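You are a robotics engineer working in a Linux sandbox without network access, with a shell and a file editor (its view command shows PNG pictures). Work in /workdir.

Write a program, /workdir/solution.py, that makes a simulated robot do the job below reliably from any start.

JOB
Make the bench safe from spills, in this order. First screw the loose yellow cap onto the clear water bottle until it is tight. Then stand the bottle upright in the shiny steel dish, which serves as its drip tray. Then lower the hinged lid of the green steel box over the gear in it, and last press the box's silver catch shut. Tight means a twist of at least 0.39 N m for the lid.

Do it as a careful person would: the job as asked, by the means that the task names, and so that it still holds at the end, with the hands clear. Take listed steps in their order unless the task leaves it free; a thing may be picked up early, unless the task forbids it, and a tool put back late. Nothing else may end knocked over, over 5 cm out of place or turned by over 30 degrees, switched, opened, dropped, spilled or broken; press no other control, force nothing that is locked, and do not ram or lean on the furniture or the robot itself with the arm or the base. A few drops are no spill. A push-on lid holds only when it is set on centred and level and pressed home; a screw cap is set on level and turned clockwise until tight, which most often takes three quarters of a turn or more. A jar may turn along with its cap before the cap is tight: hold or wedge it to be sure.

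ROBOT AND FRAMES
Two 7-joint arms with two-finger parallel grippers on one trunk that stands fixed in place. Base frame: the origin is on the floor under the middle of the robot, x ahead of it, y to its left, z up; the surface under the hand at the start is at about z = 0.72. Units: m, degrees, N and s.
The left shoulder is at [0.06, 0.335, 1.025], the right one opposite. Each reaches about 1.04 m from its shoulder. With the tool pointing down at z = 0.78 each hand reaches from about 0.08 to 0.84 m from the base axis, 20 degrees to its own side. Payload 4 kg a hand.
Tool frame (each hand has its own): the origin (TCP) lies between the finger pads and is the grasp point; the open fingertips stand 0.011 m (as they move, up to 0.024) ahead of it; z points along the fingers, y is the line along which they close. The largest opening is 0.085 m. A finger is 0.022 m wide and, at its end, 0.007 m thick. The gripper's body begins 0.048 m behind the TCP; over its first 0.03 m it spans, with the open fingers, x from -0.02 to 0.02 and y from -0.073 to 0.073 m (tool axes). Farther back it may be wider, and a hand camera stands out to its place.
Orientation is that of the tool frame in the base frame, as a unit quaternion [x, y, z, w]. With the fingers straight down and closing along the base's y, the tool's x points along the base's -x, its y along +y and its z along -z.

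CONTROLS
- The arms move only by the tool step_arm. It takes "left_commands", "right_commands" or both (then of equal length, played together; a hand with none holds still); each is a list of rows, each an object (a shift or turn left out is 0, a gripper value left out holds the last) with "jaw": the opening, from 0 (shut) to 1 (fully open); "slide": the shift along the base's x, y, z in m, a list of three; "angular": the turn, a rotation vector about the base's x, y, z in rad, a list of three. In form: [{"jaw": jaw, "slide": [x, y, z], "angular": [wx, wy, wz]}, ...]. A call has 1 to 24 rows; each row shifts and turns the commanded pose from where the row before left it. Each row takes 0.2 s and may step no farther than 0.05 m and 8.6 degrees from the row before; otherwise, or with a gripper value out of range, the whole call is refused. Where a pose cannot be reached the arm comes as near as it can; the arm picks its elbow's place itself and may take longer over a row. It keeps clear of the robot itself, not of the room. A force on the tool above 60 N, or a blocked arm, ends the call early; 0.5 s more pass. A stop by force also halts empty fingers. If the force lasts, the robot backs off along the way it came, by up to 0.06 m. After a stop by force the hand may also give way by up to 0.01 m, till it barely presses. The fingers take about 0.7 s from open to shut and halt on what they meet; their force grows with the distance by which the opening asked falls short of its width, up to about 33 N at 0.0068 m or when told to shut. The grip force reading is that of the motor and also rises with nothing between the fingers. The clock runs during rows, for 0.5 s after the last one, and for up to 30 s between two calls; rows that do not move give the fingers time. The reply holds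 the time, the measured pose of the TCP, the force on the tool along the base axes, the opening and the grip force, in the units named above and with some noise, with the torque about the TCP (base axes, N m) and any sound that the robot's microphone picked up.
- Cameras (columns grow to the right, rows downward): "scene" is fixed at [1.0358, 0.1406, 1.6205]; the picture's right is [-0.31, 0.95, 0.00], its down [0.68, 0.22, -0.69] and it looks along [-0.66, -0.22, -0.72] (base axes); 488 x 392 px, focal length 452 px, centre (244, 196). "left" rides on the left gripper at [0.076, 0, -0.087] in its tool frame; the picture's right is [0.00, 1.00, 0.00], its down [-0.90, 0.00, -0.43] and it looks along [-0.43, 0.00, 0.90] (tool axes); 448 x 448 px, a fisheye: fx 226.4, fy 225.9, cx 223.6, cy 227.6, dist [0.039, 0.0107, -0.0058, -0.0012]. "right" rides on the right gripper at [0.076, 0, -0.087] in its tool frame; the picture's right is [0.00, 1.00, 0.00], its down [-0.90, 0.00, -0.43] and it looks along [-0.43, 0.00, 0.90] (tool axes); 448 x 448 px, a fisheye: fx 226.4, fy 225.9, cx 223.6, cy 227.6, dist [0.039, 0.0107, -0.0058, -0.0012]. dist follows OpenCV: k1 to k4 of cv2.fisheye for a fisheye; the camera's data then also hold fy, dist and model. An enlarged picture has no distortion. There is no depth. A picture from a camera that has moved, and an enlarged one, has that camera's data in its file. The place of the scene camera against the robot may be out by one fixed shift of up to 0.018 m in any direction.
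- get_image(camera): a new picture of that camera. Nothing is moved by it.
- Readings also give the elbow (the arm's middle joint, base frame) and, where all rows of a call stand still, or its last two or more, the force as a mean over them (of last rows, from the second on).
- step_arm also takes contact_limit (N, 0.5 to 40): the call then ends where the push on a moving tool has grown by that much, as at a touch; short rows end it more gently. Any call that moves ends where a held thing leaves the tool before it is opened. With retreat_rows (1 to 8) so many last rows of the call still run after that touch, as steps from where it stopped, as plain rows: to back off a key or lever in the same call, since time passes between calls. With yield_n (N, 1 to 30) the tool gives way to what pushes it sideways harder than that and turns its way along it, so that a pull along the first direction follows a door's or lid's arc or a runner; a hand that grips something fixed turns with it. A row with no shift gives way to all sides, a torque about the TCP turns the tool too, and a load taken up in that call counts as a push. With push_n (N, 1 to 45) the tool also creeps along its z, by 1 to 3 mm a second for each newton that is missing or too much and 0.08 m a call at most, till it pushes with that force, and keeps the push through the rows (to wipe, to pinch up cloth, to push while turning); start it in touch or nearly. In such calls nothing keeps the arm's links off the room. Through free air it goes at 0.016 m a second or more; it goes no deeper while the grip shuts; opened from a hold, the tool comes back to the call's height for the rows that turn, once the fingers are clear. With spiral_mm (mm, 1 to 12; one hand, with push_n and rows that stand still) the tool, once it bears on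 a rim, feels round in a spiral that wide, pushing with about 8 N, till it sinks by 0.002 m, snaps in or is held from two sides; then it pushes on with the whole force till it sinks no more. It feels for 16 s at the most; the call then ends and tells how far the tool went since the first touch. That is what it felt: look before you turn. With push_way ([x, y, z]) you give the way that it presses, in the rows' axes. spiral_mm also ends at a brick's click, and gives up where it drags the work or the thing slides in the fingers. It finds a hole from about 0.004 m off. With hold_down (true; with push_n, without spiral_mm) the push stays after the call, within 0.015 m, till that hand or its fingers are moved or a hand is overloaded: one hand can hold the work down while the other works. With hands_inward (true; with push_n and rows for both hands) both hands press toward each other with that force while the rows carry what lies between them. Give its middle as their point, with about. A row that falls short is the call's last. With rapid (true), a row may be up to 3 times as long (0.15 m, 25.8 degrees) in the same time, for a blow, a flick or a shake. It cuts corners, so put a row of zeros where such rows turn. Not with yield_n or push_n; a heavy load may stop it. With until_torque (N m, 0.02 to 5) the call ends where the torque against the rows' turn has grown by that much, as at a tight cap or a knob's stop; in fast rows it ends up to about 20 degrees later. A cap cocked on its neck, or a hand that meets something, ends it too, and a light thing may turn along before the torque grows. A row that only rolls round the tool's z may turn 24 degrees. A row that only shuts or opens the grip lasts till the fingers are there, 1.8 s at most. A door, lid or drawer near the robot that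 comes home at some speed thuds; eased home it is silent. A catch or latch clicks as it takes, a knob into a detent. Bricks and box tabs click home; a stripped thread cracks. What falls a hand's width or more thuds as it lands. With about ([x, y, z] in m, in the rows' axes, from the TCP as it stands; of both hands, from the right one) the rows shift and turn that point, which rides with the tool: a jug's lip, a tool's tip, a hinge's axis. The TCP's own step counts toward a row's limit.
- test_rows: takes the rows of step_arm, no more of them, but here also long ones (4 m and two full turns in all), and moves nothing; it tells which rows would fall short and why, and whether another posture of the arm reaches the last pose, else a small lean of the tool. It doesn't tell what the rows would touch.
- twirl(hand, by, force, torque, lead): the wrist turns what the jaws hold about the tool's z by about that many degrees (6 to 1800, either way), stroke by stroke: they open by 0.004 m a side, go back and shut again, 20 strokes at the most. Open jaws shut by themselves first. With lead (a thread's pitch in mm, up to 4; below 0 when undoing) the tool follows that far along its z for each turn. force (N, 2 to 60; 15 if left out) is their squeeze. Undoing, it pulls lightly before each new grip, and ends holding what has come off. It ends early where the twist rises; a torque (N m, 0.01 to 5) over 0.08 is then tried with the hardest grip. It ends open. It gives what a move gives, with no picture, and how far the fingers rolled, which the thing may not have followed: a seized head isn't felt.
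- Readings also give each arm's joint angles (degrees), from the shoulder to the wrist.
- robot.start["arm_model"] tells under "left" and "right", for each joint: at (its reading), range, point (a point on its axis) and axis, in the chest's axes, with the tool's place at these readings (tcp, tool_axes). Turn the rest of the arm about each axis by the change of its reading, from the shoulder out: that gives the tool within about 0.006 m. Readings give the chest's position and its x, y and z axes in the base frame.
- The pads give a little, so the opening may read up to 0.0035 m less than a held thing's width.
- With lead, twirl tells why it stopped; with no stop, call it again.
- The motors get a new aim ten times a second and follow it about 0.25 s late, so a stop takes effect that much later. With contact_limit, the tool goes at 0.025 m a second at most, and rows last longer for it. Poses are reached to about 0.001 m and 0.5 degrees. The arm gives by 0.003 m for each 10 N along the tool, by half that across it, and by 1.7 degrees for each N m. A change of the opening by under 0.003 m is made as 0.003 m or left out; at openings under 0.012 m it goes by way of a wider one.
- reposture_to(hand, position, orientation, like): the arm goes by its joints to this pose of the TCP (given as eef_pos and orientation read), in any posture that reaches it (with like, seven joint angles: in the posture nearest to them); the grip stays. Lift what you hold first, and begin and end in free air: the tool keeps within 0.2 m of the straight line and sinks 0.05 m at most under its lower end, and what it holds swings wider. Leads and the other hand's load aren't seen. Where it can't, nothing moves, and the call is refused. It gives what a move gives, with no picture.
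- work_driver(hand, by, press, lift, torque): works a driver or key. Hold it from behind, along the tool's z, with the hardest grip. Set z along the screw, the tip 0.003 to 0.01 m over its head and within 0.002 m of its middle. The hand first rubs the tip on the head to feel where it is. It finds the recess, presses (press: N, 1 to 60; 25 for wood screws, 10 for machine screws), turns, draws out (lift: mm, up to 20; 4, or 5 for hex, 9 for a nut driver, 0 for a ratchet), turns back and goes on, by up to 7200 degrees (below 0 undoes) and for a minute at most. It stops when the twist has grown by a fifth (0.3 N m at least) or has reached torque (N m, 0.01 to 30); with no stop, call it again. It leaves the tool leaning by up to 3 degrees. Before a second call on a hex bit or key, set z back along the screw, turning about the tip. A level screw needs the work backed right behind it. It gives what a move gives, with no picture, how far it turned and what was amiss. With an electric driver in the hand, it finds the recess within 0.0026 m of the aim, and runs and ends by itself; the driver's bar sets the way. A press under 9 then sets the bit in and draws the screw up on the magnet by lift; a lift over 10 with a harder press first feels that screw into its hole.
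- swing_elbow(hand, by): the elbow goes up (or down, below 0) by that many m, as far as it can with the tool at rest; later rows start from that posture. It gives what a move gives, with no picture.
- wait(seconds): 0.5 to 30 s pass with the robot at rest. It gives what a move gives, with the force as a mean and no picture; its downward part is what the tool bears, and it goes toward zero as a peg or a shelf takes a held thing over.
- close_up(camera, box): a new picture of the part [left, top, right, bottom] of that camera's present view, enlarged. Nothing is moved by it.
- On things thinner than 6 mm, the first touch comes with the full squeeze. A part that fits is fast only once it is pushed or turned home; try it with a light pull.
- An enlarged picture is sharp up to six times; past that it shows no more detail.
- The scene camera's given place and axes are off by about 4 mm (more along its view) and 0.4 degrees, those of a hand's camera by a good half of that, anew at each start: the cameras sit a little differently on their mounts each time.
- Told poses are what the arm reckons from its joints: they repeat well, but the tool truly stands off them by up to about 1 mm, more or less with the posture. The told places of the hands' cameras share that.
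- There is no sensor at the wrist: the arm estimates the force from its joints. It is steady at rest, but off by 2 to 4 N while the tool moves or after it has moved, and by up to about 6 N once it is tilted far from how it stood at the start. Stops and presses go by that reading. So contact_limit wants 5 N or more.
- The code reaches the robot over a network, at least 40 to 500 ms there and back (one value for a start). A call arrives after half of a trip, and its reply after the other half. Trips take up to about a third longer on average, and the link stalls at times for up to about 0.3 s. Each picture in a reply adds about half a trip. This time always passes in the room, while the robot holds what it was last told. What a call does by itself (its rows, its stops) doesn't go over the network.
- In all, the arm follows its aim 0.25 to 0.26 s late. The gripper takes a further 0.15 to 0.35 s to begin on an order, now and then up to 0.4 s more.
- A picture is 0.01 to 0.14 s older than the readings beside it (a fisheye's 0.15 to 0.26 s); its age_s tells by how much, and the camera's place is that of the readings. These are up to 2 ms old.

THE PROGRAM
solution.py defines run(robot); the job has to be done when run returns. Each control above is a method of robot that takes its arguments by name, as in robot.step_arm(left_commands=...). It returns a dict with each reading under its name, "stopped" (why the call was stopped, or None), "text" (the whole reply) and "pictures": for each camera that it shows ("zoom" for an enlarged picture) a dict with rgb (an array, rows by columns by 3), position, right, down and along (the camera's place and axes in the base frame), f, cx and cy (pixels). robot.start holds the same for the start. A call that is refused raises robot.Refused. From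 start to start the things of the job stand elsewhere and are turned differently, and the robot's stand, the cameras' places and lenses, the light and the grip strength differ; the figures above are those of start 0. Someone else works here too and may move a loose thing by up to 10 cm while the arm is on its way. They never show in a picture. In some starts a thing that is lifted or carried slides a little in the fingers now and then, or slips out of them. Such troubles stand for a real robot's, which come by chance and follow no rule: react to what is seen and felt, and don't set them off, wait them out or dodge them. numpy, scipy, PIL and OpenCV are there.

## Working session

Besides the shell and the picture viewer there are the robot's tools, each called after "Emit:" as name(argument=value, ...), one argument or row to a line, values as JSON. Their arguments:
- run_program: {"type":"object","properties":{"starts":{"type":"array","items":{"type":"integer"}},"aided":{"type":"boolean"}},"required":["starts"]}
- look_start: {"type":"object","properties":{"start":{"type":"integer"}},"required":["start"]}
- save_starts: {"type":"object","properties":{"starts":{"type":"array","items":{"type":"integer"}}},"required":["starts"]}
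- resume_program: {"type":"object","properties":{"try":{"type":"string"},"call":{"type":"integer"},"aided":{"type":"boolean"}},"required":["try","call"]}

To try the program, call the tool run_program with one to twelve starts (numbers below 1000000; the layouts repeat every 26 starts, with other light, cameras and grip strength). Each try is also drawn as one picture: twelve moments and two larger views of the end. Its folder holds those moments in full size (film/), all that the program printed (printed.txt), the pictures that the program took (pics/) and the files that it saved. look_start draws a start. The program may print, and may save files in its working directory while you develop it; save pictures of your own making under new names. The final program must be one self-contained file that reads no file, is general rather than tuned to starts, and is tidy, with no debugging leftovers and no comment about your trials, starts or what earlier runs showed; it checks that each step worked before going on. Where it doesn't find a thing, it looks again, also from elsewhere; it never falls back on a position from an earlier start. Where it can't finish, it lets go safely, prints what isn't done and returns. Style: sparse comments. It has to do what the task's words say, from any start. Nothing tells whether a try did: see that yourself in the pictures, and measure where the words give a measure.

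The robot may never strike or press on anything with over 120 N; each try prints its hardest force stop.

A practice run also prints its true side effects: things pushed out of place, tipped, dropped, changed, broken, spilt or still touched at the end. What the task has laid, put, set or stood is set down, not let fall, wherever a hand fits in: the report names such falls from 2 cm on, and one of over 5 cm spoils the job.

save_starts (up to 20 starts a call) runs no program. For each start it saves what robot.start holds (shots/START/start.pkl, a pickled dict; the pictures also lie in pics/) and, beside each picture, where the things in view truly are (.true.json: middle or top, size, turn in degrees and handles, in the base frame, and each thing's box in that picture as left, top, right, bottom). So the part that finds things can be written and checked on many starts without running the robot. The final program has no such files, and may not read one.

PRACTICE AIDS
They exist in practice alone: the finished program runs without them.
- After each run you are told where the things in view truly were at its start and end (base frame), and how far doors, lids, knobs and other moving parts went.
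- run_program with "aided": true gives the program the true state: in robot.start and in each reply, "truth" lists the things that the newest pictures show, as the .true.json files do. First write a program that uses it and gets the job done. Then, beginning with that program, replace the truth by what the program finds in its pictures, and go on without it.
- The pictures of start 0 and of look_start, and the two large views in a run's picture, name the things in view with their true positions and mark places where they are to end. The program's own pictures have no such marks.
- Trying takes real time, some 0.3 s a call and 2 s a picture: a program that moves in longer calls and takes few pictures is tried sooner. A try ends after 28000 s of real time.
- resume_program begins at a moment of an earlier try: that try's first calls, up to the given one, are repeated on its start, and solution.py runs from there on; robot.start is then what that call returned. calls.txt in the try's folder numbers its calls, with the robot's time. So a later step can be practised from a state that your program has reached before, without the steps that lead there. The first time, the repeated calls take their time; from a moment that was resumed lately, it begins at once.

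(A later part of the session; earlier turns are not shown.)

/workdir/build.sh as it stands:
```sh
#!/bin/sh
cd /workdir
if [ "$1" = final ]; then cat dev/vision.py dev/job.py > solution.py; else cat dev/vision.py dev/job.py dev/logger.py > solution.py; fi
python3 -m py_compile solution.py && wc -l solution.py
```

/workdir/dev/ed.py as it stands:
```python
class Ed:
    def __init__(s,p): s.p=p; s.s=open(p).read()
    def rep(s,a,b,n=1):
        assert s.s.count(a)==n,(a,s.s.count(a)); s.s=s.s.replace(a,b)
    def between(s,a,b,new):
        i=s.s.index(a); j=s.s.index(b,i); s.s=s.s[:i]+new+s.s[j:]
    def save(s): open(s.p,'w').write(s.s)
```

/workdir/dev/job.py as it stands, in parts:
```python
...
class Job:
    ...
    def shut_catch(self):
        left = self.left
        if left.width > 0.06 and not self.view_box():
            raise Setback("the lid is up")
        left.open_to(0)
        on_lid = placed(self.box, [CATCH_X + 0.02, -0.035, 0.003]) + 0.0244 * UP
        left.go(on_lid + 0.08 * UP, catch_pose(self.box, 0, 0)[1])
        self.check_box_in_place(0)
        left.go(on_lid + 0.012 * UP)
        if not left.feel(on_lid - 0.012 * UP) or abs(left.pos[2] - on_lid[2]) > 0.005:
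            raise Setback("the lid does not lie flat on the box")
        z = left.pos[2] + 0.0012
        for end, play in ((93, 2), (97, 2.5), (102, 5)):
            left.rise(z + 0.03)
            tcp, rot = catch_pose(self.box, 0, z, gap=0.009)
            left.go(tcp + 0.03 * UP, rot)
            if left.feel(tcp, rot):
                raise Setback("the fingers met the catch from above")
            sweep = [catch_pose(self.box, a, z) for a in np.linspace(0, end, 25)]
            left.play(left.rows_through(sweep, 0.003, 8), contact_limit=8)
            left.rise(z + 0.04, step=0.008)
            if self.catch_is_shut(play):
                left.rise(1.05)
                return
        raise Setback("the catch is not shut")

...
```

```bash
cd /workdir && grep -n "lower_lid" runs/044_start168/dev.txt | cut -c1-220; grep -n "lower_lid" runs/044_start170/dev.txt | cut -c1-220; grep -n "seat_cap step" runs/044_start171/dev.txt | cut -c1-300
```

```text
98:CALL 134 lower_lid step_arm left t 167.4 [0.5006, -0.0002, 1.1594] w 0.0431 F [-0.5, -0.7, -1.9] j [25, 26, -27, 57, 18, 87, 155] 
103:CALL 139 lower_lid step_arm left t 179.9 [0.6181, 0.3446, 1.0268] w 0.0431 F [0.1, 0.0, 0.8] j [7, 36, 28, 63, -26, 86, -74] 
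105:CALL 141 lower_lid step_arm left t 186.2 [0.6214, 0.3387, 0.9814] w 0.0431 F [-0.9, -0.3, 0.9] j [8, 38, 28, 69, -27, 79, -72] 
106:CALL 142 lower_lid step_arm left t 188.2 [0.622, 0.3365, 0.9677] w 0.0431 F [-0.4, -1.3, 0.3] j [8, 38, 27, 70, -27, 77, -72] 
107:CALL 143 lower_lid step_arm left t 189.5 [0.622, 0.3365, 0.9676] w 0.0224 F [-0.4, -1.3, 0.3] j [8, 38, 27, 70, -27, 77, -72] 
108:CALL 144 lower_lid step_arm left t 195.0 [0.4367, 0.334, 0.9061] w 0.0224 F [-3.7, 1.3, 1.2] j [-29, 35, 10, 113, -52, 73, 22] 
109:CALL 145 lower_lid step_arm left t 196.8 [0.4074, 0.333, 0.859] w 0.0224 F [-4.5, 0.5, 0.6] j [-36, 42, 5, 117, -52, 68, 52] 
110:CALL 146 lower_lid step_arm left t 199.9 [0.3954, 0.3337, 0.8178] w 0.0224 F [-2.8, 0.9, -0.3] j [-41, 49, 1, 119, -53, 62, 73] 
111:CALL 147 lower_lid step_arm left t 205.3 [0.3951, 0.3326, 0.8098] w 0.0224 F [-3.5, 2.4, -0.6] j [-41, 50, 0, 118, -53, 62, 76] 
112:CALL 148 lower_lid step_arm left t 210.7 [0.3949, 0.3331, 0.805] w 0.0224 F [-3.1, 0.8, -1.0] j [-41, 51, 0, 118, -53, 62, 79] 
113:CALL 149 lower_lid step_arm left t 216.1 [0.3955, 0.3328, 0.8004] w 0.0224 F [-1.1, 0.8, 0.1] j [-41, 52, 0, 118, -54, 61, 80] EXTRA ['heard: thud']
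114:CALL 150 lower_lid step_arm left t 217.2 [0.3954, 0.3328, 0.8004] w 0.0431 F [-1.4, 0.7, -0.1] j [-42, 52, 0, 118, -54, 61, 81] 
115:CALL 151 lower_lid step_arm left t 218.4 [0.3652, 0.3327, 0.8001] w 0.0431 F [-2.3, 0.8, 0.9] j [-44, 51, 0, 123, -53, 59, 85] 
100:CALL 138 lower_lid step_arm left t 211.4 [0.4998, -0.0, 1.1586] w 0.0432 F [-1.7, 0.5, -3.1] j [25, 26, -26, 57, 17, 87, 155] 
105:CALL 143 lower_lid step_arm left t 225.5 [0.6657, 0.3449, 1.0266] w 0.0432 F [-2.3, -0.4, -1.4] j [6, 44, 32, 48, -32, 93, -75] 
107:CALL 145 lower_lid step_arm left t 232.4 [0.6659, 0.3378, 0.9783] w 0.0432 F [-1.4, -0.8, -1.0] j [8, 45, 32, 56, -32, 85, -74] 
108:CALL 146 lower_lid step_arm left t 234.4 [0.6657, 0.3366, 0.9663] w 0.0432 F [-0.9, -0.8, -0.1] j [8, 45, 32, 58, -32, 83, -73] 
109:CALL 147 lower_lid step_arm left t 235.9 [0.6656, 0.3366, 0.9664] w 0.0224 F [-1.0, -0.8, 0.0] j [8, 45, 32, 58, -32, 83, -73] 
110:CALL 148 lower_lid step_arm left t 241.5 [0.4912, 0.3339, 0.9129] w 0.0224 F [-2.0, -1.1, -0.9] j [-23, 38, 12, 104, -54, 76, 13] 
111:CALL 149 lower_lid step_arm left t 243.8 [0.455, 0.333, 0.8584] w 0.0224 F [-2.0, 0.0, -1.1] j [-32, 45, 6, 110, -55, 71, 48] 
112:CALL 150 lower_lid step_arm left t 247.2 [0.4432, 0.3327, 0.8175] w 0.0224 F [-1.1, -0.5, -1.9] j [-34, 50, 4, 112, -56, 66, 68] 
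113:CALL 151 lower_lid step_arm left t 252.9 [0.4427, 0.3325, 0.8107] w 0.0224 F [-3.3, 0.0, -2.6] j [-35, 51, 3, 112, -56, 65, 72] 
114:CALL 152 lower_lid step_arm left t 258.5 [0.4431, 0.3323, 0.8056] w 0.0224 F [-1.6, 0.7, -1.1] j [-35, 52, 2, 112, -56, 65, 74] 
115:CALL 153 lower_lid step_arm left t 264.1 [0.4429, 0.3326, 0.8019] w 0.0224 F [-1.9, -0.3, -1.2] j [-36, 52, 2, 112, -57, 64, 76] 
116:CALL 154 lower_lid step_arm left t 265.6 [0.4429, 0.3326, 0.8015] w 0.0432 F [-1.8, -0.6, -1.4] j [-36, 52, 2, 112, -57, 64, 76] 
117:CALL 155 lower_lid step_arm left t 267.0 [0.4127, 0.3321, 0.8016] w 0.0432 F [-0.2, -0.9, -1.1] j [-38, 52, 2, 117, -56, 63, 80] 
47:CALL 62 seat_cap step_arm left t 93.4 [0.4296, -0.1604, 0.9994] w 0.0312 F [0.4, -1.8, -2.0] j [50, 46, -8, 46, 6, 88, 79] 
54:CALL 72 seat_cap step_arm left t 100.0 [0.4287, -0.1615, 0.9471] w 0.0312 F [0.5, -0.5, 0.6] j [50, 47, -8, 54, 6, 80, 78] EXTRA ["stopped in row 9 (left hand): the force on the tool changed by as much as was asked; the commanded pose now lies on the row's line, as far along as the tool got"]
55:CALL 73 seat_cap step_arm left t 101.2 [0.4285, -0.1623, 0.9471] w 0.0467 F [-0.1, -1.7, -0.8] j [50, 47, -8, 54, 6, 80, 79] 
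```

```bash
cd /workdir && cat > dev/probe3.py <<'EOF'


Job.search_bottle = lambda self, hand, pic: None
EOF
cat dev/vision.py dev/job.py dev/probe3.py dev/logger.py > solution.py
```

```text
(no output)
```

Emit:
run_program(
  starts=[160],
  aided=true,
)

```text
start 160: the program ran to its end; ended at 334 s after 252 calls; force stops 0; side effects: none; picture: runs/045_start160/film.png
truly, at the start (base frame, m): water bottle middle [0.408, -0.063, 0.826], turned 135.0 degrees; steel parts dish middle [0.485, -0.232, 0.741], turned 141.0 degrees; battery box lid middle [0.546, 0.301, 0.87], turned to 105.0 degrees (shut 0.0, open 105.0); battery box catch middle [0.353, 0.296, 0.799], turned to 90.0 degrees (shut 0.0, open 90.0); lid middle [0.42, 0.05, 0.726], turned -90.0 degrees; black dual charger middle [0.438, 0.35, 0.739], turned -90.0 degrees; green steel battery box middle [0.434, 0.3, 0.757], turned -90.0 degrees; purple flight battery middle [0.601, 0.082, 0.733], turned -4.0 degrees
truly, at the end (base frame, m): water bottle middle [0.408, -0.063, 0.826], turned 135.0 degrees; steel parts dish middle [0.485, -0.232, 0.741], turned 141.0 degrees; battery box lid middle [0.546, 0.301, 0.87], turned to 105.0 degrees (shut 0.0, open 105.0); battery box catch middle [0.353, 0.296, 0.799], turned to 90.0 degrees (shut 0.0, open 90.0); grey wash bowl middle [0.763, -0.335, 0.747], turned -90.0 degrees; hex key middle [0.6, -0.43, 0.722], turned 0.0 degrees; green steel battery box middle [0.434, 0.3, 0.757], turned -90.0 degrees; power bank middle [0.442, 0.24, 0.731], turned -90.0 degrees; cross screwdriver middle [0.655, -0.53, 0.735], turned -92.0 degrees; red spare stub antenna middle [0.823, -0.105, 0.729], turned 169.0 degrees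; orange right-hand propeller middle [0.899, -0.313, 0.728], turned -90.0 degrees
truly, parts that move: battery box lid turns from 0 (shut) to 105 (open) degrees: 105 at the start, 105 to 105 on the way, 105 at the end; battery box catch turns from 0 (shut) to 90 (open) degrees: 90 at the start, 90 to 90 on the way, 90 at the end; dual charger current roller turns from 0 (shut) to 360 (open) degrees: -0 at the start, -0 to -0 on the way, -0 at the end; dual charger start key slides from 0 (shut) to 2 (open) mm: -0 at the start, -0 to -0 on the way, -0 at the end; dual charger store key slides from 0 (shut) to 2 (open) mm: -0 at the start, -0 to -0 on the way, -0 at the end; dual charger power inlet slides from 0 (shut) to 0 (open) mm: -0 at the start, -0 to -0 on the way, -0 at the end
Trying to screw the cap on: cannot find the bottle
Trying to screw the cap on: cannot find the bottle
Trying to screw the cap on: cannot find the bottle
Trying to screw the cap on: cannot find the bottle
Trying to screw the cap on: cannot find the bottle
Trying to screw the cap on: cannot find the bottle
Trying to screw the cap on: cannot find the bottle
Trying to screw the cap on: cannot find the bottle
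Trying to screw the cap on: cannot find the bottle
Trying to screw the cap on: cannot find the bottle
Trying to screw the cap on: cannot find the bottle
Trying to screw the cap on: cannot find the bottle
Not done: screw the cap on; stand the bottle in the dish; lower the box's lid; press the catch shut
```

```bash
cd /workdir/dev && python3 - <<'EOF'
from ed import Ed
e=Ed('job.py')
e.rep("((93, 2), (97, 2.5), (102, 5))","((95, 2), (98, 2.5), (102, 5))")
e.save()
EOF
cd .. && ./build.sh final && awk 'length>120' solution.py | wc -l && grep -c "truth\|pickle\|open(" solution.py; cp solution.py dev/solution_v31.py; cp dev/job.py dev/job_v31.py; cp dev/vision.py dev/vision_v31.py; md5sum solution.py
```

```text
1208 solution.py
0
0
b59db409c723092a1db395885b08c715  solution.py
```

Emit:
run_program(
  starts=[173,174,175,176,177,178,179,180,181,182,183,184],
  aided=false,
)

```text
start 173: the program ran to its end; ended at 258 s after 154 calls; force stops 0; side effects: none; picture: runs/046_start173/film.png
truly, at the start (base frame, m): water bottle middle [0.45, -0.163, 0.826], turned 118.0 degrees; steel parts dish middle [0.574, -0.362, 0.741], turned -96.0 degrees; battery box lid middle [0.596, 0.251, 0.87], turned to 105.0 degrees (shut 0.0, open 105.0); battery box catch middle [0.403, 0.246, 0.799], turned to 90.0 degrees (shut 0.0, open 90.0); dual charger current roller middle [0.502, 0.262, 0.754], turned to -0.0 degrees (shut 0.0, open 360.0); green steel battery box middle [0.484, 0.25, 0.757], turned -90.0 degrees; power bank middle [0.492, 0.19, 0.731], turned -90.0 degrees; black dual charger middle [0.488, 0.3, 0.739], turned -90.0 degrees; lid middle [0.47, 0.0, 0.726], turned -90.0 degrees; green flight battery middle [0.651, 0.162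, 0.733], turned -2.0 degrees
truly, at the end (base frame, m): water bottle middle [0.575, -0.36, 0.84], turned 80.0 degrees; steel parts dish middle [0.574, -0.362, 0.741], turned -96.0 degrees; battery box lid middle [0.488, 0.252, 0.792], turned to -0.0 degrees (shut 0.0, open 105.0); battery box catch middle [0.407, 0.251, 0.799], turned to -0.0 degrees (shut 0.0, open 90.0); lid middle [0.575, -0.36, 0.944], turned -38.0 degrees; green steel battery box middle [0.484, 0.251, 0.757], turned -90.0 degrees; hex key middle [0.65, -0.48, 0.722], turned 0.0 degrees; kitchen scale middle [0.43, -0.6, 0.729], turned -90.0 degrees; pliers middle [0.617, -0.632, 0.728], turned -85.0 degrees; cross screwdriver middle [0.705, -0.58, 0.735], turned -92.0 degrees; blue flight battery middle [0.651, 0.228, 0.733], turned 3.0 degrees; sponge middle [0.635, 0.35, 0.736]; green flight battery middle [0.651, 0.162, 0.733], turned -2.0 degrees; nut driver middle [0.75, -0.585, 0.735], turned -87.0 degrees; mug middle [0.635, 0.46, 0.767], turned 30.0 degrees; grey wash bowl middle [0.813, -0.385, 0.747], turned -90.0 degrees
truly, parts that move: battery box lid turns from 0 (shut) to 105 (open) degrees: 105 at the start, -0 to 105 on the way, -0 at the end; battery box catch turns from 0 (shut) to 90 (open) degrees: 90 at the start, -0 to 90 on the way, -0 at the end; dual charger current roller turns from 0 (shut) to 360 (open) degrees: -0 at the start, -0 to -0 on the way, -0 at the end; dual charger start key slides from 0 (shut) to 2 (open) mm: -0 at the start, -0 to -0 on the way, -0 at the end; dual charger store key slides from 0 (shut) to 2 (open) mm: -0 at the start, -0 to -0 on the way, -0 at the end; kitchen scale tare button slides from 0 (shut) to 2 (open) mm: -0 at the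 start, -0 to -0 on the way, -0 at the end; power station switch turns from -18 (shut) to 18 (open) degrees: -18 at the start, -18 to -18 on the way, -18 at the end
Done: the bottle is capped and in its dish, the box is shut and latched.

start 174: the program ran to its end; ended at 316 s after 176 calls; force stops 0; side effects: none; picture: runs/046_start174/film.png
truly, at the start (base frame, m): water bottle middle [0.366, -0.247, 0.826], turned -116.0 degrees; steel parts dish middle [0.532, -0.379, 0.741], turned -19.0 degrees; battery box lid middle [0.545, 0.201, 0.87], turned to 105.0 degrees (shut 0.0, open 105.0); battery box catch middle [0.353, 0.196, 0.799], turned to 90.0 degrees (shut 0.0, open 90.0); dual charger current roller middle [0.452, 0.212, 0.754], turned to -0.0 degrees (shut 0.0, open 360.0); green steel battery box middle [0.434, 0.2, 0.757], turned -90.0 degrees; black dual charger middle [0.438, 0.25, 0.739], turned -90.0 degrees; power bank middle [0.442, 0.14, 0.731], turned -90.0 degrees; blue flight battery middle [0.601, 0.179, 0.733], turned 3.0 degrees; sponge middle [0.585, 0.3, 0.736]; green flight battery middle [0.601, 0.113, 0.733], turned -2.0 degrees; mug middle [0.585, 0.41, 0.767], turned 30.0 degrees
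truly, at the end (base frame, m): water bottle middle [0.53, -0.379, 0.84], turned -164.0 degrees; steel parts dish middle [0.532, -0.379, 0.741], turned -19.0 degrees; battery box lid middle [0.439, 0.202, 0.792], turned to -0.0 degrees (shut 0.0, open 105.0); battery box catch middle [0.357, 0.201, 0.799], turned to -0.0 degrees (shut 0.0, open 90.0); lid middle [0.53, -0.379, 0.944], turned -40.0 degrees; green steel battery box middle [0.434, 0.2, 0.757], turned -90.0 degrees; hex key middle [0.6, -0.53, 0.722], turned 0.0 degrees; cross screwdriver middle [0.655, -0.63, 0.735], turned -92.0 degrees; kitchen scale middle [0.38, -0.65, 0.729], turned -90.0 degrees; blue flight battery middle [0.601, 0.179, 0.733], turned 3.0 degrees; sponge middle [0.585, 0.3, 0.736]; green flight battery middle [0.601, 0.113, 0.733], turned -2.0 degrees; grey wash bowl middle [0.763, -0.435, 0.747], turned -90.0 degrees; nut driver middle [0.7, -0.635, 0.735], turned -87.0 degrees; mug middle [0.585, 0.41, 0.767], turned 30.0 degrees; orange flight battery middle [0.601, 0.048, 0.733], turned 1.0 degrees
truly, parts that move: battery box lid turns from 0 (shut) to 105 (open) degrees: 105 at the start, -0 to 105 on the way, -0 at the end; battery box catch turns from 0 (shut) to 90 (open) degrees: 90 at the start, -0 to 90 on the way, -0 at the end; dual charger current roller turns from 0 (shut) to 360 (open) degrees: -0 at the start, -0 to -0 on the way, -0 at the end; dual charger start key slides from 0 (shut) to 2 (open) mm: -0 at the start, -0 to -0 on the way, -0 at the end; dual charger store key slides from 0 (shut) to 2 (open) mm: -0 at the start, -0 to -0 on the way, -0 at the end; dual charger right socket slides from 0 (shut) to 0 (open) mm: -0 at the start, -0 to -0 on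 the way, -0 at the end; kitchen scale tare button slides from 0 (shut) to 2 (open) mm: -0 at the start, -0 to -0 on the way, -0 at the end; power station switch turns from -18 (shut) to 18 (open) degrees: -18 at the start, -18 to -18 on the way, -18 at the end
Done: the bottle is capped and in its dish, the box is shut and latched.

start 175: the program ran to its end; ended at 296 s after 178 calls; force stops 0; side effects: none; picture: runs/046_start175/film.png
truly, at the start (base frame, m): water bottle middle [0.59, -0.191, 0.826], turned -90.0 degrees; steel parts dish middle [0.56, -0.327, 0.741], turned 83.0 degrees; battery box lid middle [0.545, 0.251, 0.87], turned to 105.0 degrees (shut 0.0, open 105.0); battery box catch middle [0.353, 0.246, 0.799], turned to 90.0 degrees (shut 0.0, open 90.0); black dual charger middle [0.438, 0.3, 0.739], turned -90.0 degrees; green steel battery box middle [0.434, 0.25, 0.757], turned -90.0 degrees; power bank middle [0.442, 0.19, 0.731], turned -90.0 degrees; mug middle [0.585, 0.46, 0.767], turned 30.0 degrees; sponge middle [0.585, 0.35, 0.736]; green flight battery middle [0.601, 0.163, 0.733], turned -2.0 degrees; orange flight battery middle [0.601, 0.098, 0.733], turned 1.0 degrees
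truly, at the end (base frame, m): water bottle middle [0.562, -0.327, 0.84], turned -95.0 degrees; steel parts dish middle [0.56, -0.327, 0.741], turned 83.0 degrees; battery box lid middle [0.438, 0.252, 0.792], turned to -0.0 degrees (shut 0.0, open 105.0); battery box catch middle [0.357, 0.251, 0.799], turned to -0.0 degrees (shut 0.0, open 90.0); lid middle [0.562, -0.327, 0.944], turned -48.0 degrees; green steel battery box middle [0.434, 0.251, 0.757], turned -90.0 degrees; pliers middle [0.567, -0.632, 0.728], turned -85.0 degrees; grey wash bowl middle [0.763, -0.385, 0.747], turned -90.0 degrees; kitchen scale middle [0.38, -0.6, 0.729], turned -90.0 degrees; nut driver middle [0.7, -0.585, 0.735], turned -87.0 degrees; blue flight battery middle [0.601, 0.229, 0.733], turned 3.0 degrees; sponge middle [0.585, 0.35, 0.736]; green flight battery middle [0.601, 0.163, 0.733], turned -2.0 degrees; mug middle [0.585, 0.46, 0.767], turned 30.0 degrees; orange flight battery middle [0.601, 0.098, 0.733], turned 1.0 degrees; purple flight battery middle [0.601, 0.032, 0.733], turned -4.0 degrees
truly, parts that move: battery box lid turns from 0 (shut) to 105 (open) degrees: 105 at the start, -0 to 105 on the way, -0 at the end; battery box catch turns from 0 (shut) to 90 (open) degrees: 90 at the start, -0 to 90 on the way, -0 at the end; dual charger current roller turns from 0 (shut) to 360 (open) degrees: -0 at the start, -0 to -0 on the way, -0 at the end; dual charger start key slides from 0 (shut) to 2 (open) mm: -0 at the start, -0 to -0 on the way, -0 at the end; dual charger store key slides from 0 (shut) to 2 (open) mm: -0 at the start, -0 to -0 on the way, -0 at the end; dual charger power inlet slides from 0 (shut) to 0 (open) mm: -0 at the start, -0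 to -0 on the way, -0 at the end; battery checker socket slides from 0 (shut) to 0 (open) mm: -0 at the start, -0 to -0 on the way, -0 at the end; kitchen scale tare button slides from 0 (shut) to 2 (open) mm: -0 at the start, -0 to -0 on the way, -0 at the end
Done: the bottle is capped and in its dish, the box is shut and latched.

start 176: the program ran to its end; ended at 289 s after 181 calls; force stops 0; side effects: none; picture: runs/046_start176/film.png
truly, at the start (base frame, m): water bottle middle [0.672, -0.061, 0.826], turned -27.0 degrees; steel parts dish middle [0.478, -0.202, 0.741], turned -68.0 degrees; battery box lid middle [0.596, 0.251, 0.87], turned to 105.0 degrees (shut 0.0, open 105.0); battery box catch middle [0.403, 0.246, 0.799], turned to 90.0 degrees (shut 0.0, open 90.0); dual charger current roller middle [0.502, 0.262, 0.754], turned to -0.0 degrees (shut 0.0, open 360.0); kitchen scale middle [0.43, -0.6, 0.729], turned -90.0 degrees; black dual charger middle [0.488, 0.3, 0.739], turned -90.0 degrees; green steel battery box middle [0.484, 0.25, 0.757], turned -90.0 degrees; kitchen scale tare button middle [0.344, -0.655, 0.739], slid to -0.0 (shut 0.0, open 0.002); pliers middle [0.617, -0.632, 0.728], turned -85.0 degrees; power bank middle [0.492, 0.19, 0.731], turned -90.0 degrees; mug middle [0.635, 0.46, 0.767], turned 30.0 degrees; sponge middle [0.635, 0.35, 0.736]; hex key middle [0.65, -0.48, 0.722], turned 0.0 degrees; blue flight battery middle [0.651, 0.228, 0.733], turned 3.0 degrees; cross screwdriver middle [0.705, -0.58, 0.735], turned -92.0 degrees
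truly, at the end (base frame, m): water bottle middle [0.476, -0.2, 0.84], turned 11.0 degrees; steel parts dish middle [0.478, -0.202, 0.741], turned -68.0 degrees; battery box lid middle [0.489, 0.253, 0.792], turned to -0.0 degrees (shut 0.0, open 105.0); battery box catch middle [0.408, 0.253, 0.799], turned to -0.0 degrees (shut 0.0, open 90.0); lid middle [0.476, -0.2, 0.944], turned 21.0 degrees; green steel battery box middle [0.485, 0.252, 0.757], turned -91.0 degrees; blue flight battery middle [0.651, 0.228, 0.733], turned 3.0 degrees; sponge middle [0.635, 0.35, 0.736]; green flight battery middle [0.651, 0.162, 0.733], turned -2.0 degrees; mug middle [0.635, 0.46, 0.767], turned 30.0 degrees; orange flight battery middle [0.651, 0.098, 0.733], turned 1.0 degrees; kitchen scale middle [0.43, -0.6, 0.729], turned -90.0 degrees
truly, parts that move: battery box lid turns from 0 (shut) to 105 (open) degrees: 105 at the start, -0 to 105 on the way, -0 at the end; battery box catch turns from 0 (shut) to 90 (open) degrees: 90 at the start, -0 to 90 on the way, -0 at the end; dual charger current roller turns from 0 (shut) to 360 (open) degrees: -0 at the start, -0 to -0 on the way, -0 at the end; kitchen scale tare button slides from 0 (shut) to 2 (open) mm: -0 at the start, -0 to -0 on the way, -0 at the end; dual charger start key slides from 0 (shut) to 2 (open) mm: -0 at the start, -0 to -0 on the way, -0 at the end; dual charger store key slides from 0 (shut) to 2 (open) mm: -0 at the start, -0 to -0 on the way, -0 at the end; dual charger power inlet slides from 0 (shut) to 0 (open) mm: -0 at the start, -0 to -0 on the way, -0 at the end; battery checker socket slides from 0 (shut) to 0 (open) mm: -0 at the start, -0 to -0 on the way, -0 at the end
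Done: the bottle is capped and in its dish, the box is shut and latched.

start 177: the program ran to its end; ended at 266 s after 182 calls; force stops 0; side effects: none; picture: runs/046_start177/film.png
truly, at the start (base frame, m): water bottle middle [0.686, -0.154, 0.826], turned -11.0 degrees; steel parts dish middle [0.477, -0.236, 0.741], turned -67.0 degrees; battery box lid middle [0.546, 0.251, 0.87], turned to 105.0 degrees (shut 0.0, open 105.0); battery box catch middle [0.353, 0.246, 0.799], turned to 90.0 degrees (shut 0.0, open 90.0); dual charger current roller middle [0.452, 0.262, 0.754], turned to -0.0 degrees (shut 0.0, open 360.0); black dual charger middle [0.438, 0.3, 0.739], turned -90.0 degrees; green steel battery box middle [0.434, 0.25, 0.757], turned -90.0 degrees; power bank middle [0.442, 0.19, 0.731], turned -90.0 degrees; mug middle [0.585, 0.46, 0.767], turned 30.0 degrees; sponge middle [0.585, 0.35, 0.736]; blue flight battery middle [0.601, 0.228, 0.733], turned 3.0 degrees; lid middle [0.42, 0.0, 0.726], turned -90.0 degrees; green flight battery middle [0.601, 0.162, 0.733], turned -2.0 degrees; purple flight battery middle [0.601, 0.032, 0.733], turned -4.0 degrees; blue battery lead middle [0.673, 0.238, 0.728]; orange flight battery middle [0.601, 0.098, 0.733], turned 1.0 degrees
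truly, at the end (base frame, m): water bottle middle [0.474, -0.235, 0.84], turned 27.0 degrees; steel parts dish middle [0.477, -0.236, 0.741], turned -67.0 degrees; battery box lid middle [0.439, 0.253, 0.792], turned to -0.0 degrees (shut 0.0, open 105.0); battery box catch middle [0.357, 0.253, 0.799], turned to -0.0 degrees (shut 0.0, open 90.0); lid middle [0.474, -0.235, 0.944], turned 21.0 degrees; green steel battery box middle [0.434, 0.252, 0.757], turned -91.0 degrees; hex key middle [0.6, -0.48, 0.722], turned 0.0 degrees; blue flight battery middle [0.601, 0.228, 0.733], turned 3.0 degrees; sponge middle [0.585, 0.35, 0.736]; green flight battery middle [0.601, 0.162, 0.733], turned -2.0 degrees; grey wash bowl middle [0.763, -0.385, 0.747], turned -90.0 degrees; mug middle [0.585, 0.46, 0.767], turned 30.0 degrees; orange flight battery middle [0.601, 0.098, 0.733], turned 1.0 degrees; kitchen scale middle [0.38, -0.6, 0.729], turned -90.0 degrees; pliers middle [0.567, -0.632, 0.728], turned -85.0 degrees
truly, parts that move: battery box lid turns from 0 (shut) to 105 (open) degrees: 105 at the start, -0 to 105 on the way, -0 at the end; battery box catch turns from 0 (shut) to 90 (open) degrees: 90 at the start, -0 to 90 on the way, -0 at the end; dual charger current roller turns from 0 (shut) to 360 (open) degrees: -0 at the start, -0 to -0 on the way, -0 at the end; dual charger start key slides from 0 (shut) to 2 (open) mm: -0 at the start, -0 to -0 on the way, -0 at the end; dual charger store key slides from 0 (shut) to 2 (open) mm: -0 at the start, -0 to -0 on the way, -0 at the end; battery checker socket slides from 0 (shut) to 0 (open) mm: -0 at the start, -0 to -0 on the way, -0 at the end; kitchen scale tare button slides from 0 (shut) to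 2 (open) mm: -0 at the start, -0 to -0 on the way, -0 at the end; power station switch turns from -18 (shut) to 18 (open) degrees: -18 at the start, -18 to -18 on the way, -18 at the end
Done: the bottle is capped and in its dish, the box is shut and latched.

start 178: the program ran to its end; ended at 285 s after 186 calls; force stops 0; side effects: none; picture: runs/046_start178/film.png
truly, at the start (base frame, m): water bottle middle [0.808, -0.067, 0.826], turned 70.0 degrees; steel parts dish middle [0.504, -0.289, 0.741], turned 156.0 degrees; battery box lid middle [0.646, 0.251, 0.87], turned to 105.0 degrees (shut 0.0, open 105.0); battery box catch middle [0.453, 0.246, 0.799], turned to 90.0 degrees (shut 0.0, open 90.0)
truly, at the end (base frame, m): water bottle middle [0.507, -0.284, 0.84], turned 106.0 degrees; steel parts dish middle [0.504, -0.289, 0.741], turned 156.0 degrees; battery box lid middle [0.539, 0.252, 0.792], turned to -0.0 degrees (shut 0.0, open 105.0); battery box catch middle [0.457, 0.251, 0.799], turned to -0.0 degrees (shut 0.0, open 90.0); lid middle [0.507, -0.284, 0.944], turned 20.0 degrees; green steel battery box middle [0.534, 0.251, 0.757], turned -90.0 degrees; kitchen scale middle [0.48, -0.6, 0.729], turned -90.0 degrees; blue flight battery middle [0.701, 0.228, 0.733], turned 3.0 degrees; hex key middle [0.7, -0.48, 0.722], turned 0.0 degrees; sponge middle [0.685, 0.35, 0.736]; green flight battery middle [0.701, 0.162, 0.733], turned -2.0 degrees; mug middle [0.685, 0.46, 0.767], turned 30.0 degrees; orange flight battery middle [0.701, 0.098, 0.733], turned 1.0 degrees; pliers middle [0.667, -0.632, 0.728], turned -85.0 degrees
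truly, parts that move: battery box lid turns from 0 (shut) to 105 (open) degrees: 105 at the start, -0 to 105 on the way, -0 at the end; battery box catch turns from 0 (shut) to 90 (open) degrees: 90 at the start, -0 to 90 on the way, -0 at the end; dual charger current roller turns from 0 (shut) to 360 (open) degrees: -0 at the start, -0 to -0 on the way, -0 at the end; battery checker socket slides from 0 (shut) to 0 (open) mm: -0 at the start, -0 to -0 on the way, -0 at the end; dual charger power inlet slides from 0 (shut) to 0 (open) mm: -0 at the start, -0 to -0 on the way, -0 at the end; dual charger store key slides from 0 (shut) to 2 (open) mm: -0 at the start, -0 to -0 on the way, -0 at the end; dual charger start key slides from 0 (shut) to 2 (open) mm: -0 at the start, -0 to -0 on the way, -0 at the end; dual charger right socket slides from 0 (shut) to 0 (open) mm: -0 at the start, -0 to -0 on the way, -0 at the end
Done: the bottle is capped and in its dish, the box is shut and latched.

start 179: the program ran to its end; ended at 337 s after 185 calls; force stops 0; side effects: none; picture: runs/046_start179/film.png
truly, at the start (base frame, m): water bottle middle [0.831, -0.192, 0.826], turned 166.0 degrees; steel parts dish middle [0.564, -0.25, 0.741], turned 60.0 degrees; battery box lid middle [0.646, 0.251, 0.87], turned to 105.0 degrees (shut 0.0, open 105.0); battery box catch middle [0.453, 0.246, 0.799], turned to 90.0 degrees (shut 0.0, open 90.0); kitchen scale tare button middle [0.394, -0.655, 0.739], slid to -0.0 (shut 0.0, open 0.002); green steel battery box middle [0.534, 0.25, 0.757], turned -90.0 degrees; kitchen scale middle [0.48, -0.6, 0.729], turned -90.0 degrees; black dual charger middle [0.538, 0.3, 0.739], turned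 -90.0 degrees; power bank middle [0.542, 0.19, 0.731], turned -90.0 degrees
truly, at the end (base frame, m): water bottle middle [0.564, -0.249, 0.84], turned -156.0 degrees; steel parts dish middle [0.564, -0.25, 0.741], turned 60.0 degrees; battery box lid middle [0.538, 0.252, 0.792], turned to -0.0 degrees (shut 0.0, open 105.0); battery box catch middle [0.457, 0.251, 0.799], turned to -0.0 degrees (shut 0.0, open 90.0); lid middle [0.564, -0.249, 0.944], turned 10.0 degrees; green steel battery box middle [0.534, 0.25, 0.757], turned -90.0 degrees; hex key middle [0.7, -0.48, 0.722], turned 0.0 degrees; blue flight battery middle [0.701, 0.228, 0.733], turned 3.0 degrees; sponge middle [0.685, 0.35, 0.736]; green flight battery middle [0.701, 0.162, 0.733], turned -2.0 degrees; kitchen scale middle [0.48, -0.6, 0.729], turned -90.0 degrees; mug middle [0.685, 0.46, 0.767], turned 30.0 degrees; orange flight battery middle [0.701, 0.098, 0.733], turned 1.0 degrees; pliers middle [0.667, -0.632, 0.728], turned -85.0 degrees; cross screwdriver middle [0.755, -0.58, 0.735], turned -92.0 degrees; grey wash bowl middle [0.863, -0.385, 0.747], turned -90.0 degrees
truly, parts that move: battery box lid turns from 0 (shut) to 105 (open) degrees: 105 at the start, -0 to 105 on the way, -0 at the end; battery box catch turns from 0 (shut) to 90 (open) degrees: 90 at the start, -0 to 90 on the way, -0 at the end; kitchen scale tare button slides from 0 (shut) to 2 (open) mm: -0 at the start, -0 to -0 on the way, -0 at the end; dual charger current roller turns from 0 (shut) to 360 (open) degrees: -0 at the start, -0 to -0 on the way, -0 at the end; battery checker socket slides from 0 (shut) to 0 (open) mm: -0 at the start, -0 to -0 on the way, -0 at the end; open drone battery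 socket slides from 0 (shut) to 0 (open) mm: -0 at the start, -0 to -0 on the way, -0 at the end; dual charger store key slides from 0 (shut) to 2 (open) mm: -0 at the start, -0 to -0 on the way, -0 at the end; dual charger start key slides from 0 (shut) to 2 (open) mm: -0 at the start, -0 to -0 on the way, -0 at the end
Done: the bottle is capped and in its dish, the box is shut and latched.

start 180: the program ran to its end; ended at 271 s after 184 calls; force stops 0; side effects: none; picture: runs/046_start180/film.png
truly, at the start (base frame, m): water bottle middle [0.532, -0.317, 0.826], turned -179.0 degrees; steel parts dish middle [0.698, -0.132, 0.741], turned 67.0 degrees; battery box lid middle [0.646, 0.251, 0.87], turned to 105.0 degrees (shut 0.0, open 105.0); battery box catch middle [0.453, 0.246, 0.799], turned to 90.0 degrees (shut 0.0, open 90.0); lid middle [0.52, 0.0, 0.726], turned -90.0 degrees; dual charger current roller middle [0.552, 0.262, 0.754], turned to -0.0 degrees (shut 0.0, open 360.0); green steel battery box middle [0.534, 0.25, 0.757], turned -90.0 degrees; power bank middle [0.542, 0.19, 0.731], turned -90.0 degrees; black dual charger middle [0.538, 0.3, 0.739], turned -90.0 degrees
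truly, at the end (base frame, m): water bottle middle [0.7, -0.131, 0.84], turned 162.0 degrees; steel parts dish middle [0.698, -0.132, 0.741], turned 67.0 degrees; battery box lid middle [0.539, 0.252, 0.792], turned to -0.0 degrees (shut 0.0, open 105.0); battery box catch middle [0.458, 0.251, 0.799], turned to -0.0 degrees (shut 0.0, open 90.0); lid middle [0.7, -0.131, 0.944], turned -56.0 degrees; green steel battery box middle [0.534, 0.25, 0.757], turned -90.0 degrees; blue flight battery middle [0.701, 0.228, 0.733], turned 3.0 degrees; sponge middle [0.685, 0.35, 0.736]; green flight battery middle [0.701, 0.162, 0.733], turned -2.0 degrees; purple flight battery middle [0.701, 0.032, 0.733], turned -4.0 degrees; grey wash bowl middle [0.863, -0.385, 0.747], turned -90.0 degrees; mug middle [0.685, 0.46, 0.767], turned 30.0 degrees; orange flight battery middle [0.701, 0.098, 0.733], turned 1.0 degrees; red spare stub antenna middle [0.923, -0.155, 0.729], turned 169.0 degrees; purple battery lead middle [0.781, 0.033, 0.728]; hex key middle [0.7, -0.48, 0.722], turned 0.0 degrees
truly, parts that move: battery box lid turns from 0 (shut) to 105 (open) degrees: 105 at the start, -0 to 105 on the way, -0 at the end; battery box catch turns from 0 (shut) to 90 (open) degrees: 90 at the start, -0 to 90 on the way, -0 at the end; dual charger current roller turns from 0 (shut) to 360 (open) degrees: -0 at the start, -0 to -0 on the way, -0 at the end; kitchen scale tare button slides from 0 (shut) to 2 (open) mm: -0 at the start, -0 to -0 on the way, -0 at the end; dual charger store key slides from 0 (shut) to 2 (open) mm: -0 at the start, -0 to -0 on the way, -0 at the end; dual charger start key slides from 0 (shut) to 2 (open) mm: -0 at the start, -0 to -0 on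 the way, -0 at the end; dual charger left socket slides from 0 (shut) to 0 (open) mm: -0 at the start, -0 to -0 on the way, -0 at the end; battery checker socket slides from 0 (shut) to 0 (open) mm: -0 at the start, -0 to -0 on the way, -0 at the end
Done: the bottle is capped and in its dish, the box is shut and latched.

start 181: the program ran to its end; ended at 339 s after 188 calls; force stops 0; side effects: none; picture: runs/046_start181/film.png
truly, at the start (base frame, m): water bottle middle [0.778, -0.158, 0.826], turned -57.0 degrees; steel parts dish middle [0.488, -0.434, 0.741], turned -156.0 degrees; battery box lid middle [0.596, 0.201, 0.87], turned to 105.0 degrees (shut 0.0, open 105.0); battery box catch middle [0.403, 0.196, 0.799], turned to 90.0 degrees (shut 0.0, open 90.0); lid middle [0.47, -0.05, 0.726], turned -90.0 degrees
truly, at the end (base frame, m): water bottle middle [0.49, -0.43, 0.84], turned -32.0 degrees; steel parts dish middle [0.488, -0.434, 0.741], turned -156.0 degrees; battery box lid middle [0.489, 0.201, 0.792], turned to -0.0 degrees (shut 0.0, open 105.0); battery box catch middle [0.407, 0.2, 0.799], turned to -0.0 degrees (shut 0.0, open 90.0); lid middle [0.49, -0.43, 0.944], turned -10.0 degrees; green steel battery box middle [0.484, 0.2, 0.757], turned -90.0 degrees; kitchen scale middle [0.43, -0.65, 0.729], turned -90.0 degrees; hex key middle [0.65, -0.53, 0.722], turned 0.0 degrees; pliers middle [0.617, -0.682, 0.728], turned -85.0 degrees; blue flight battery middle [0.651, 0.178, 0.733], turned 3.0 degrees; sponge middle [0.635, 0.3, 0.736]; green flight battery middle [0.651, 0.112, 0.733], turned -2.0 degrees; cross screwdriver middle [0.705, -0.63, 0.735], turned -92.0 degrees; mug middle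 [0.635, 0.41, 0.767], turned 30.0 degrees; orange flight battery middle [0.651, 0.048, 0.733], turned 1.0 degrees; nut driver middle [0.75, -0.635, 0.735], turned -87.0 degrees
truly, parts that move: battery box lid turns from 0 (shut) to 105 (open) degrees: 105 at the start, -0 to 105 on the way, -0 at the end; battery box catch turns from 0 (shut) to 90 (open) degrees: 90 at the start, -0 to 90 on the way, -0 at the end; dual charger current roller turns from 0 (shut) to 360 (open) degrees: -0 at the start, -0 to -0 on the way, -0 at the end; dual charger start key slides from 0 (shut) to 2 (open) mm: -0 at the start, -0 to -0 on the way, -0 at the end; dual charger store key slides from 0 (shut) to 2 (open) mm: -0 at the start, -0 to -0 on the way, -0 at the end; battery checker socket slides from 0 (shut) to 0 (open) mm: -0 at the start, -0 to -0 on the way, -0 at the end; dual charger right socket slides from 0 (shut) to 0 (open) mm: -0 at the start, -0 to -0 on the way, -0 at the end; kitchen scale tare button slides from 0 (shut) to 2 (open) mm: -0 at the start, -0 to -0 on the way, -0 at the end
Done: the bottle is capped and in its dish, the box is shut and latched.

start 182: the program ran to its end; ended at 284 s after 186 calls; force stops 0; side effects: none; picture: runs/046_start182/film.png
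truly, at the start (base frame, m): water bottle middle [0.72, -0.247, 0.826], turned 32.0 degrees; steel parts dish middle [0.468, -0.406, 0.741], turned -169.0 degrees; battery box lid middle [0.596, 0.201, 0.87], turned to 105.0 degrees (shut 0.0, open 105.0); battery box catch middle [0.403, 0.196, 0.799], turned to 90.0 degrees (shut 0.0, open 90.0); kitchen scale tare button middle [0.344, -0.705, 0.739], slid to -0.0 (shut 0.0, open 0.002); kitchen scale middle [0.43, -0.65, 0.729], turned -90.0 degrees; green steel battery box middle [0.484, 0.2, 0.757], turned -90.0 degrees; black dual charger middle [0.488, 0.25, 0.739], turned -90.0 degrees; power bank middle [0.492, 0.14, 0.731], turned -90.0 degrees
truly, at the end (base frame, m): water bottle middle [0.472, -0.399, 0.84], turned 66.0 degrees; steel parts dish middle [0.468, -0.406, 0.741], turned -169.0 degrees; battery box lid middle [0.49, 0.203, 0.792], turned to -0.0 degrees (shut 0.0, open 105.0); battery box catch middle [0.409, 0.203, 0.799], turned to -0.0 degrees (shut 0.0, open 90.0); lid middle [0.472, -0.399, 0.944], turned 2.0 degrees; green steel battery box middle [0.486, 0.202, 0.757], turned -91.0 degrees; kitchen scale middle [0.43, -0.65, 0.729], turned -90.0 degrees; hex key middle [0.65, -0.53, 0.722], turned 0.0 degrees; blue flight battery middle [0.651, 0.178, 0.733], turned 3.0 degrees; pliers middle [0.617, -0.682, 0.728], turned -85.0 degrees; sponge middle [0.635, 0.3, 0.736]; green flight battery middle [0.651, 0.112, 0.733], turned -2.0 degrees; mug middle [0.635, 0.41, 0.767], turned 30.0 degrees; cross screwdriver middle [0.705, -0.63, 0.735], turned -92.0 degrees; orange flight battery middle [0.651, 0.048, 0.733], turned 1.0 degrees
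truly, parts that move: battery box lid turns from 0 (shut) to 105 (open) degrees: 105 at the start, -0 to 105 on the way, -0 at the end; battery box catch turns from 0 (shut) to 90 (open) degrees: 90 at the start, -0 to 90 on the way, -0 at the end; kitchen scale tare button slides from 0 (shut) to 2 (open) mm: -0 at the start, -0 to -0 on the way, -0 at the end; dual charger current roller turns from 0 (shut) to 360 (open) degrees: -0 at the start, -0 to -0 on the way, -0 at the end; dual charger start key slides from 0 (shut) to 2 (open) mm: -0 at the start, -0 to -0 on the way, -0 at the end; dual charger store key slides from 0 (shut) to 2 (open) mm: -0 at the start, -0 to -0 on the way, -0 at the end; battery checker socket slides from 0 (shut) to 0 (open) mm: -0 at the start, -0 to -0 on the way, -0 at the end; dual charger right socket slides from 0 (shut) to 0 (open) mm: -0 at the start, -0 to -0 on the way, -0 at the end
Done: the bottle is capped and in its dish, the box is shut and latched.

start 183: the program ran to its end; ended at 265 s after 183 calls; force stops 0; side effects: none; picture: runs/046_start183/film.png
truly, at the start (base frame, m): water bottle middle [0.669, -0.168, 0.826], turned 180.0 degrees; steel parts dish middle [0.59, -0.397, 0.741], turned 8.0 degrees; battery box lid middle [0.596, 0.201, 0.87], turned to 105.0 degrees (shut 0.0, open 105.0); battery box catch middle [0.403, 0.196, 0.799], turned to 90.0 degrees (shut 0.0, open 90.0); kitchen scale tare button middle [0.344, -0.705, 0.739], slid to -0.0 (shut 0.0, open 0.002); kitchen scale middle [0.43, -0.65, 0.729], turned -90.0 degrees; green steel battery box middle [0.484, 0.2, 0.757], turned -90.0 degrees; black dual charger middle [0.488, 0.25, 0.739], turned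 -90.0 degrees; power bank middle [0.492, 0.14, 0.731], turned -90.0 degrees
truly, at the end (base frame, m): water bottle middle [0.59, -0.397, 0.84], turned 172.0 degrees; steel parts dish middle [0.59, -0.397, 0.741], turned 8.0 degrees; battery box lid middle [0.488, 0.202, 0.792], turned to -0.0 degrees (shut 0.0, open 105.0); battery box catch middle [0.407, 0.201, 0.799], turned to -0.0 degrees (shut 0.0, open 90.0); lid middle [0.59, -0.397, 0.944], turned -28.0 degrees; green steel battery box middle [0.484, 0.201, 0.757], turned -90.0 degrees; hex key middle [0.65, -0.53, 0.722], turned 0.0 degrees; cross screwdriver middle [0.705, -0.63, 0.735], turned -92.0 degrees; blue flight battery middle [0.651, 0.178, 0.733], turned 3.0 degrees; sponge middle [0.635, 0.3, 0.736]; green flight battery middle [0.651, 0.112, 0.733], turned -2.0 degrees; nut driver middle [0.75, -0.635, 0.735], turned -87.0 degrees; grey wash bowl middle [0.813, -0.435, 0.747], turned -90.0 degrees; mug middle [0.635, 0.41, 0.767], turned 30.0 degrees; orange flight battery middle [0.651, 0.048, 0.733], turned 1.0 degrees
truly, parts that move: battery box lid turns from 0 (shut) to 105 (open) degrees: 105 at the start, -0 to 105 on the way, -0 at the end; battery box catch turns from 0 (shut) to 90 (open) degrees: 90 at the start, -0 to 90 on the way, -0 at the end; kitchen scale tare button slides from 0 (shut) to 2 (open) mm: -0 at the start, -0 to -0 on the way, -0 at the end; dual charger current roller turns from 0 (shut) to 360 (open) degrees: -0 at the start, -0 to -0 on the way, -0 at the end; dual charger start key slides from 0 (shut) to 2 (open) mm: -0 at the start, -0 to -0 on the way, -0 at the end; dual charger store key slides from 0 (shut) to 2 (open) mm: -0 at the start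, -0 to -0 on the way, -0 at the end; dual charger power inlet slides from 0 (shut) to 0 (open) mm: -0 at the start, -0 to -0 on the way, -0 at the end; battery checker socket slides from 0 (shut) to 0 (open) mm: -0 at the start, -0 to -0 on the way, -0 at the end
Done: the bottle is capped and in its dish, the box is shut and latched.

start 184: the program ran to its end; ended at 416 s after 267 calls; force stops 0; side effects: none; picture: runs/046_start184/film.png
truly, at the start (base frame, m): water bottle middle [0.726, -0.188, 0.826], turned 59.0 degrees; steel parts dish middle [0.499, -0.224, 0.741], turned -4.0 degrees; battery box lid middle [0.596, 0.301, 0.87], turned to 105.0 degrees (shut 0.0, open 105.0); battery box catch middle [0.403, 0.296, 0.799], turned to 90.0 degrees (shut 0.0, open 90.0); kitchen scale middle [0.43, -0.55, 0.729], turned -90.0 degrees; dual charger current roller middle [0.502, 0.312, 0.754], turned to -0.0 degrees (shut 0.0, open 360.0); green steel battery box middle [0.484, 0.3, 0.757], turned -90.0 degrees; kitchen scale tare button middle [0.344, -0.605, 0.739], slid to -0.0 (shut 0.0, open 0.002); black dual charger middle [0.488, 0.35, 0.739], turned -90.0 degrees; power bank middle [0.492, 0.24, 0.731], turned -90.0 degrees; pliers middle [0.617, -0.582, 0.728], turned -85.0 degrees; blue flight battery middle [0.651, 0.278, 0.733], turned 3.0 degrees; green flight battery middle [0.651, 0.212, 0.733], turned -2.0 degrees; sponge middle [0.635, 0.4, 0.736]; orange flight battery middle [0.651, 0.148, 0.733], turned 1.0 degrees; cross screwdriver middle [0.705, -0.53, 0.735], turned -92.0 degrees
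truly, at the end (base frame, m): water bottle middle [0.498, -0.221, 0.84], turned 111.0 degrees; steel parts dish middle [0.499, -0.224, 0.741], turned -4.0 degrees; battery box lid middle [0.489, 0.301, 0.792], turned to -0.0 degrees (shut 0.0, open 105.0); battery box catch middle [0.407, 0.3, 0.799], turned to -0.0 degrees (shut 0.0, open 90.0); lid middle [0.498, -0.221, 0.944], turned -23.0 degrees; green steel battery box middle [0.484, 0.3, 0.757], turned -90.0 degrees; hex key middle [0.65, -0.43, 0.722], turned 0.0 degrees; blue flight battery middle [0.651, 0.278, 0.733], turned 3.0 degrees; kitchen scale middle [0.43, -0.55, 0.729], turned -90.0 degrees; sponge middle [0.635, 0.4, 0.736]; green flight battery middle [0.651, 0.212, 0.733], turned -2.0 degrees; mug middle [0.635, 0.51, 0.767], turned 30.0 degrees; pliers middle [0.617, -0.582, 0.728], turned -85.0 degrees; cross screwdriver middle [0.705, -0.53, 0.735], turned -92.0 degrees; orange flight battery middle [0.651, 0.148, 0.733], turned 1.0 degrees; grey wash bowl middle [0.813, -0.335, 0.747], turned -90.0 degrees
truly, parts that move: battery box lid turns from 0 (shut) to 105 (open) degrees: 105 at the start, -0 to 105 on the way, -0 at the end; battery box catch turns from 0 (shut) to 90 (open) degrees: 90 at the start, -0 to 90 on the way, -0 at the end; dual charger current roller turns from 0 (shut) to 360 (open) degrees: -0 at the start, -0 to -0 on the way, -0 at the end; kitchen scale tare button slides from 0 (shut) to 2 (open) mm: -0 at the start, -0 to -0 on the way, -0 at the end; dual charger start key slides from 0 (shut) to 2 (open) mm: -0 at the start, -0 to -0 on the way, -0 at the end; dual charger store key slides from 0 (shut) to 2 (open) mm: -0 at the start, -0 to -0 on the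 way, -0 at the end; battery checker socket slides from 0 (shut) to 0 (open) mm: -0 at the start, -0 to -0 on the way, -0 at the end; power station switch turns from -18 (shut) to 18 (open) degrees: -18 at the start, -18 to -18 on the way, -18 at the end
Trying to screw the cap on: the cap met no neck
Done: the bottle is capped and in its dish, the box is shut and latched.
```

```bash
cd /workdir; md5sum solution.py; wc -l solution.py; ls runs | tail -15; ls runs/046_start184
```

```text
b59db409c723092a1db395885b08c715  solution.py
1208 solution.py
044_start171
044_start172
045_start160
046_start173
046_start174
046_start175
046_start176
046_start177
046_start178
046_start179
046_start180
046_start181
046_start182
046_start183
046_start184
calls.txt
film
film.png
pics
printed.txt
solution.py
```

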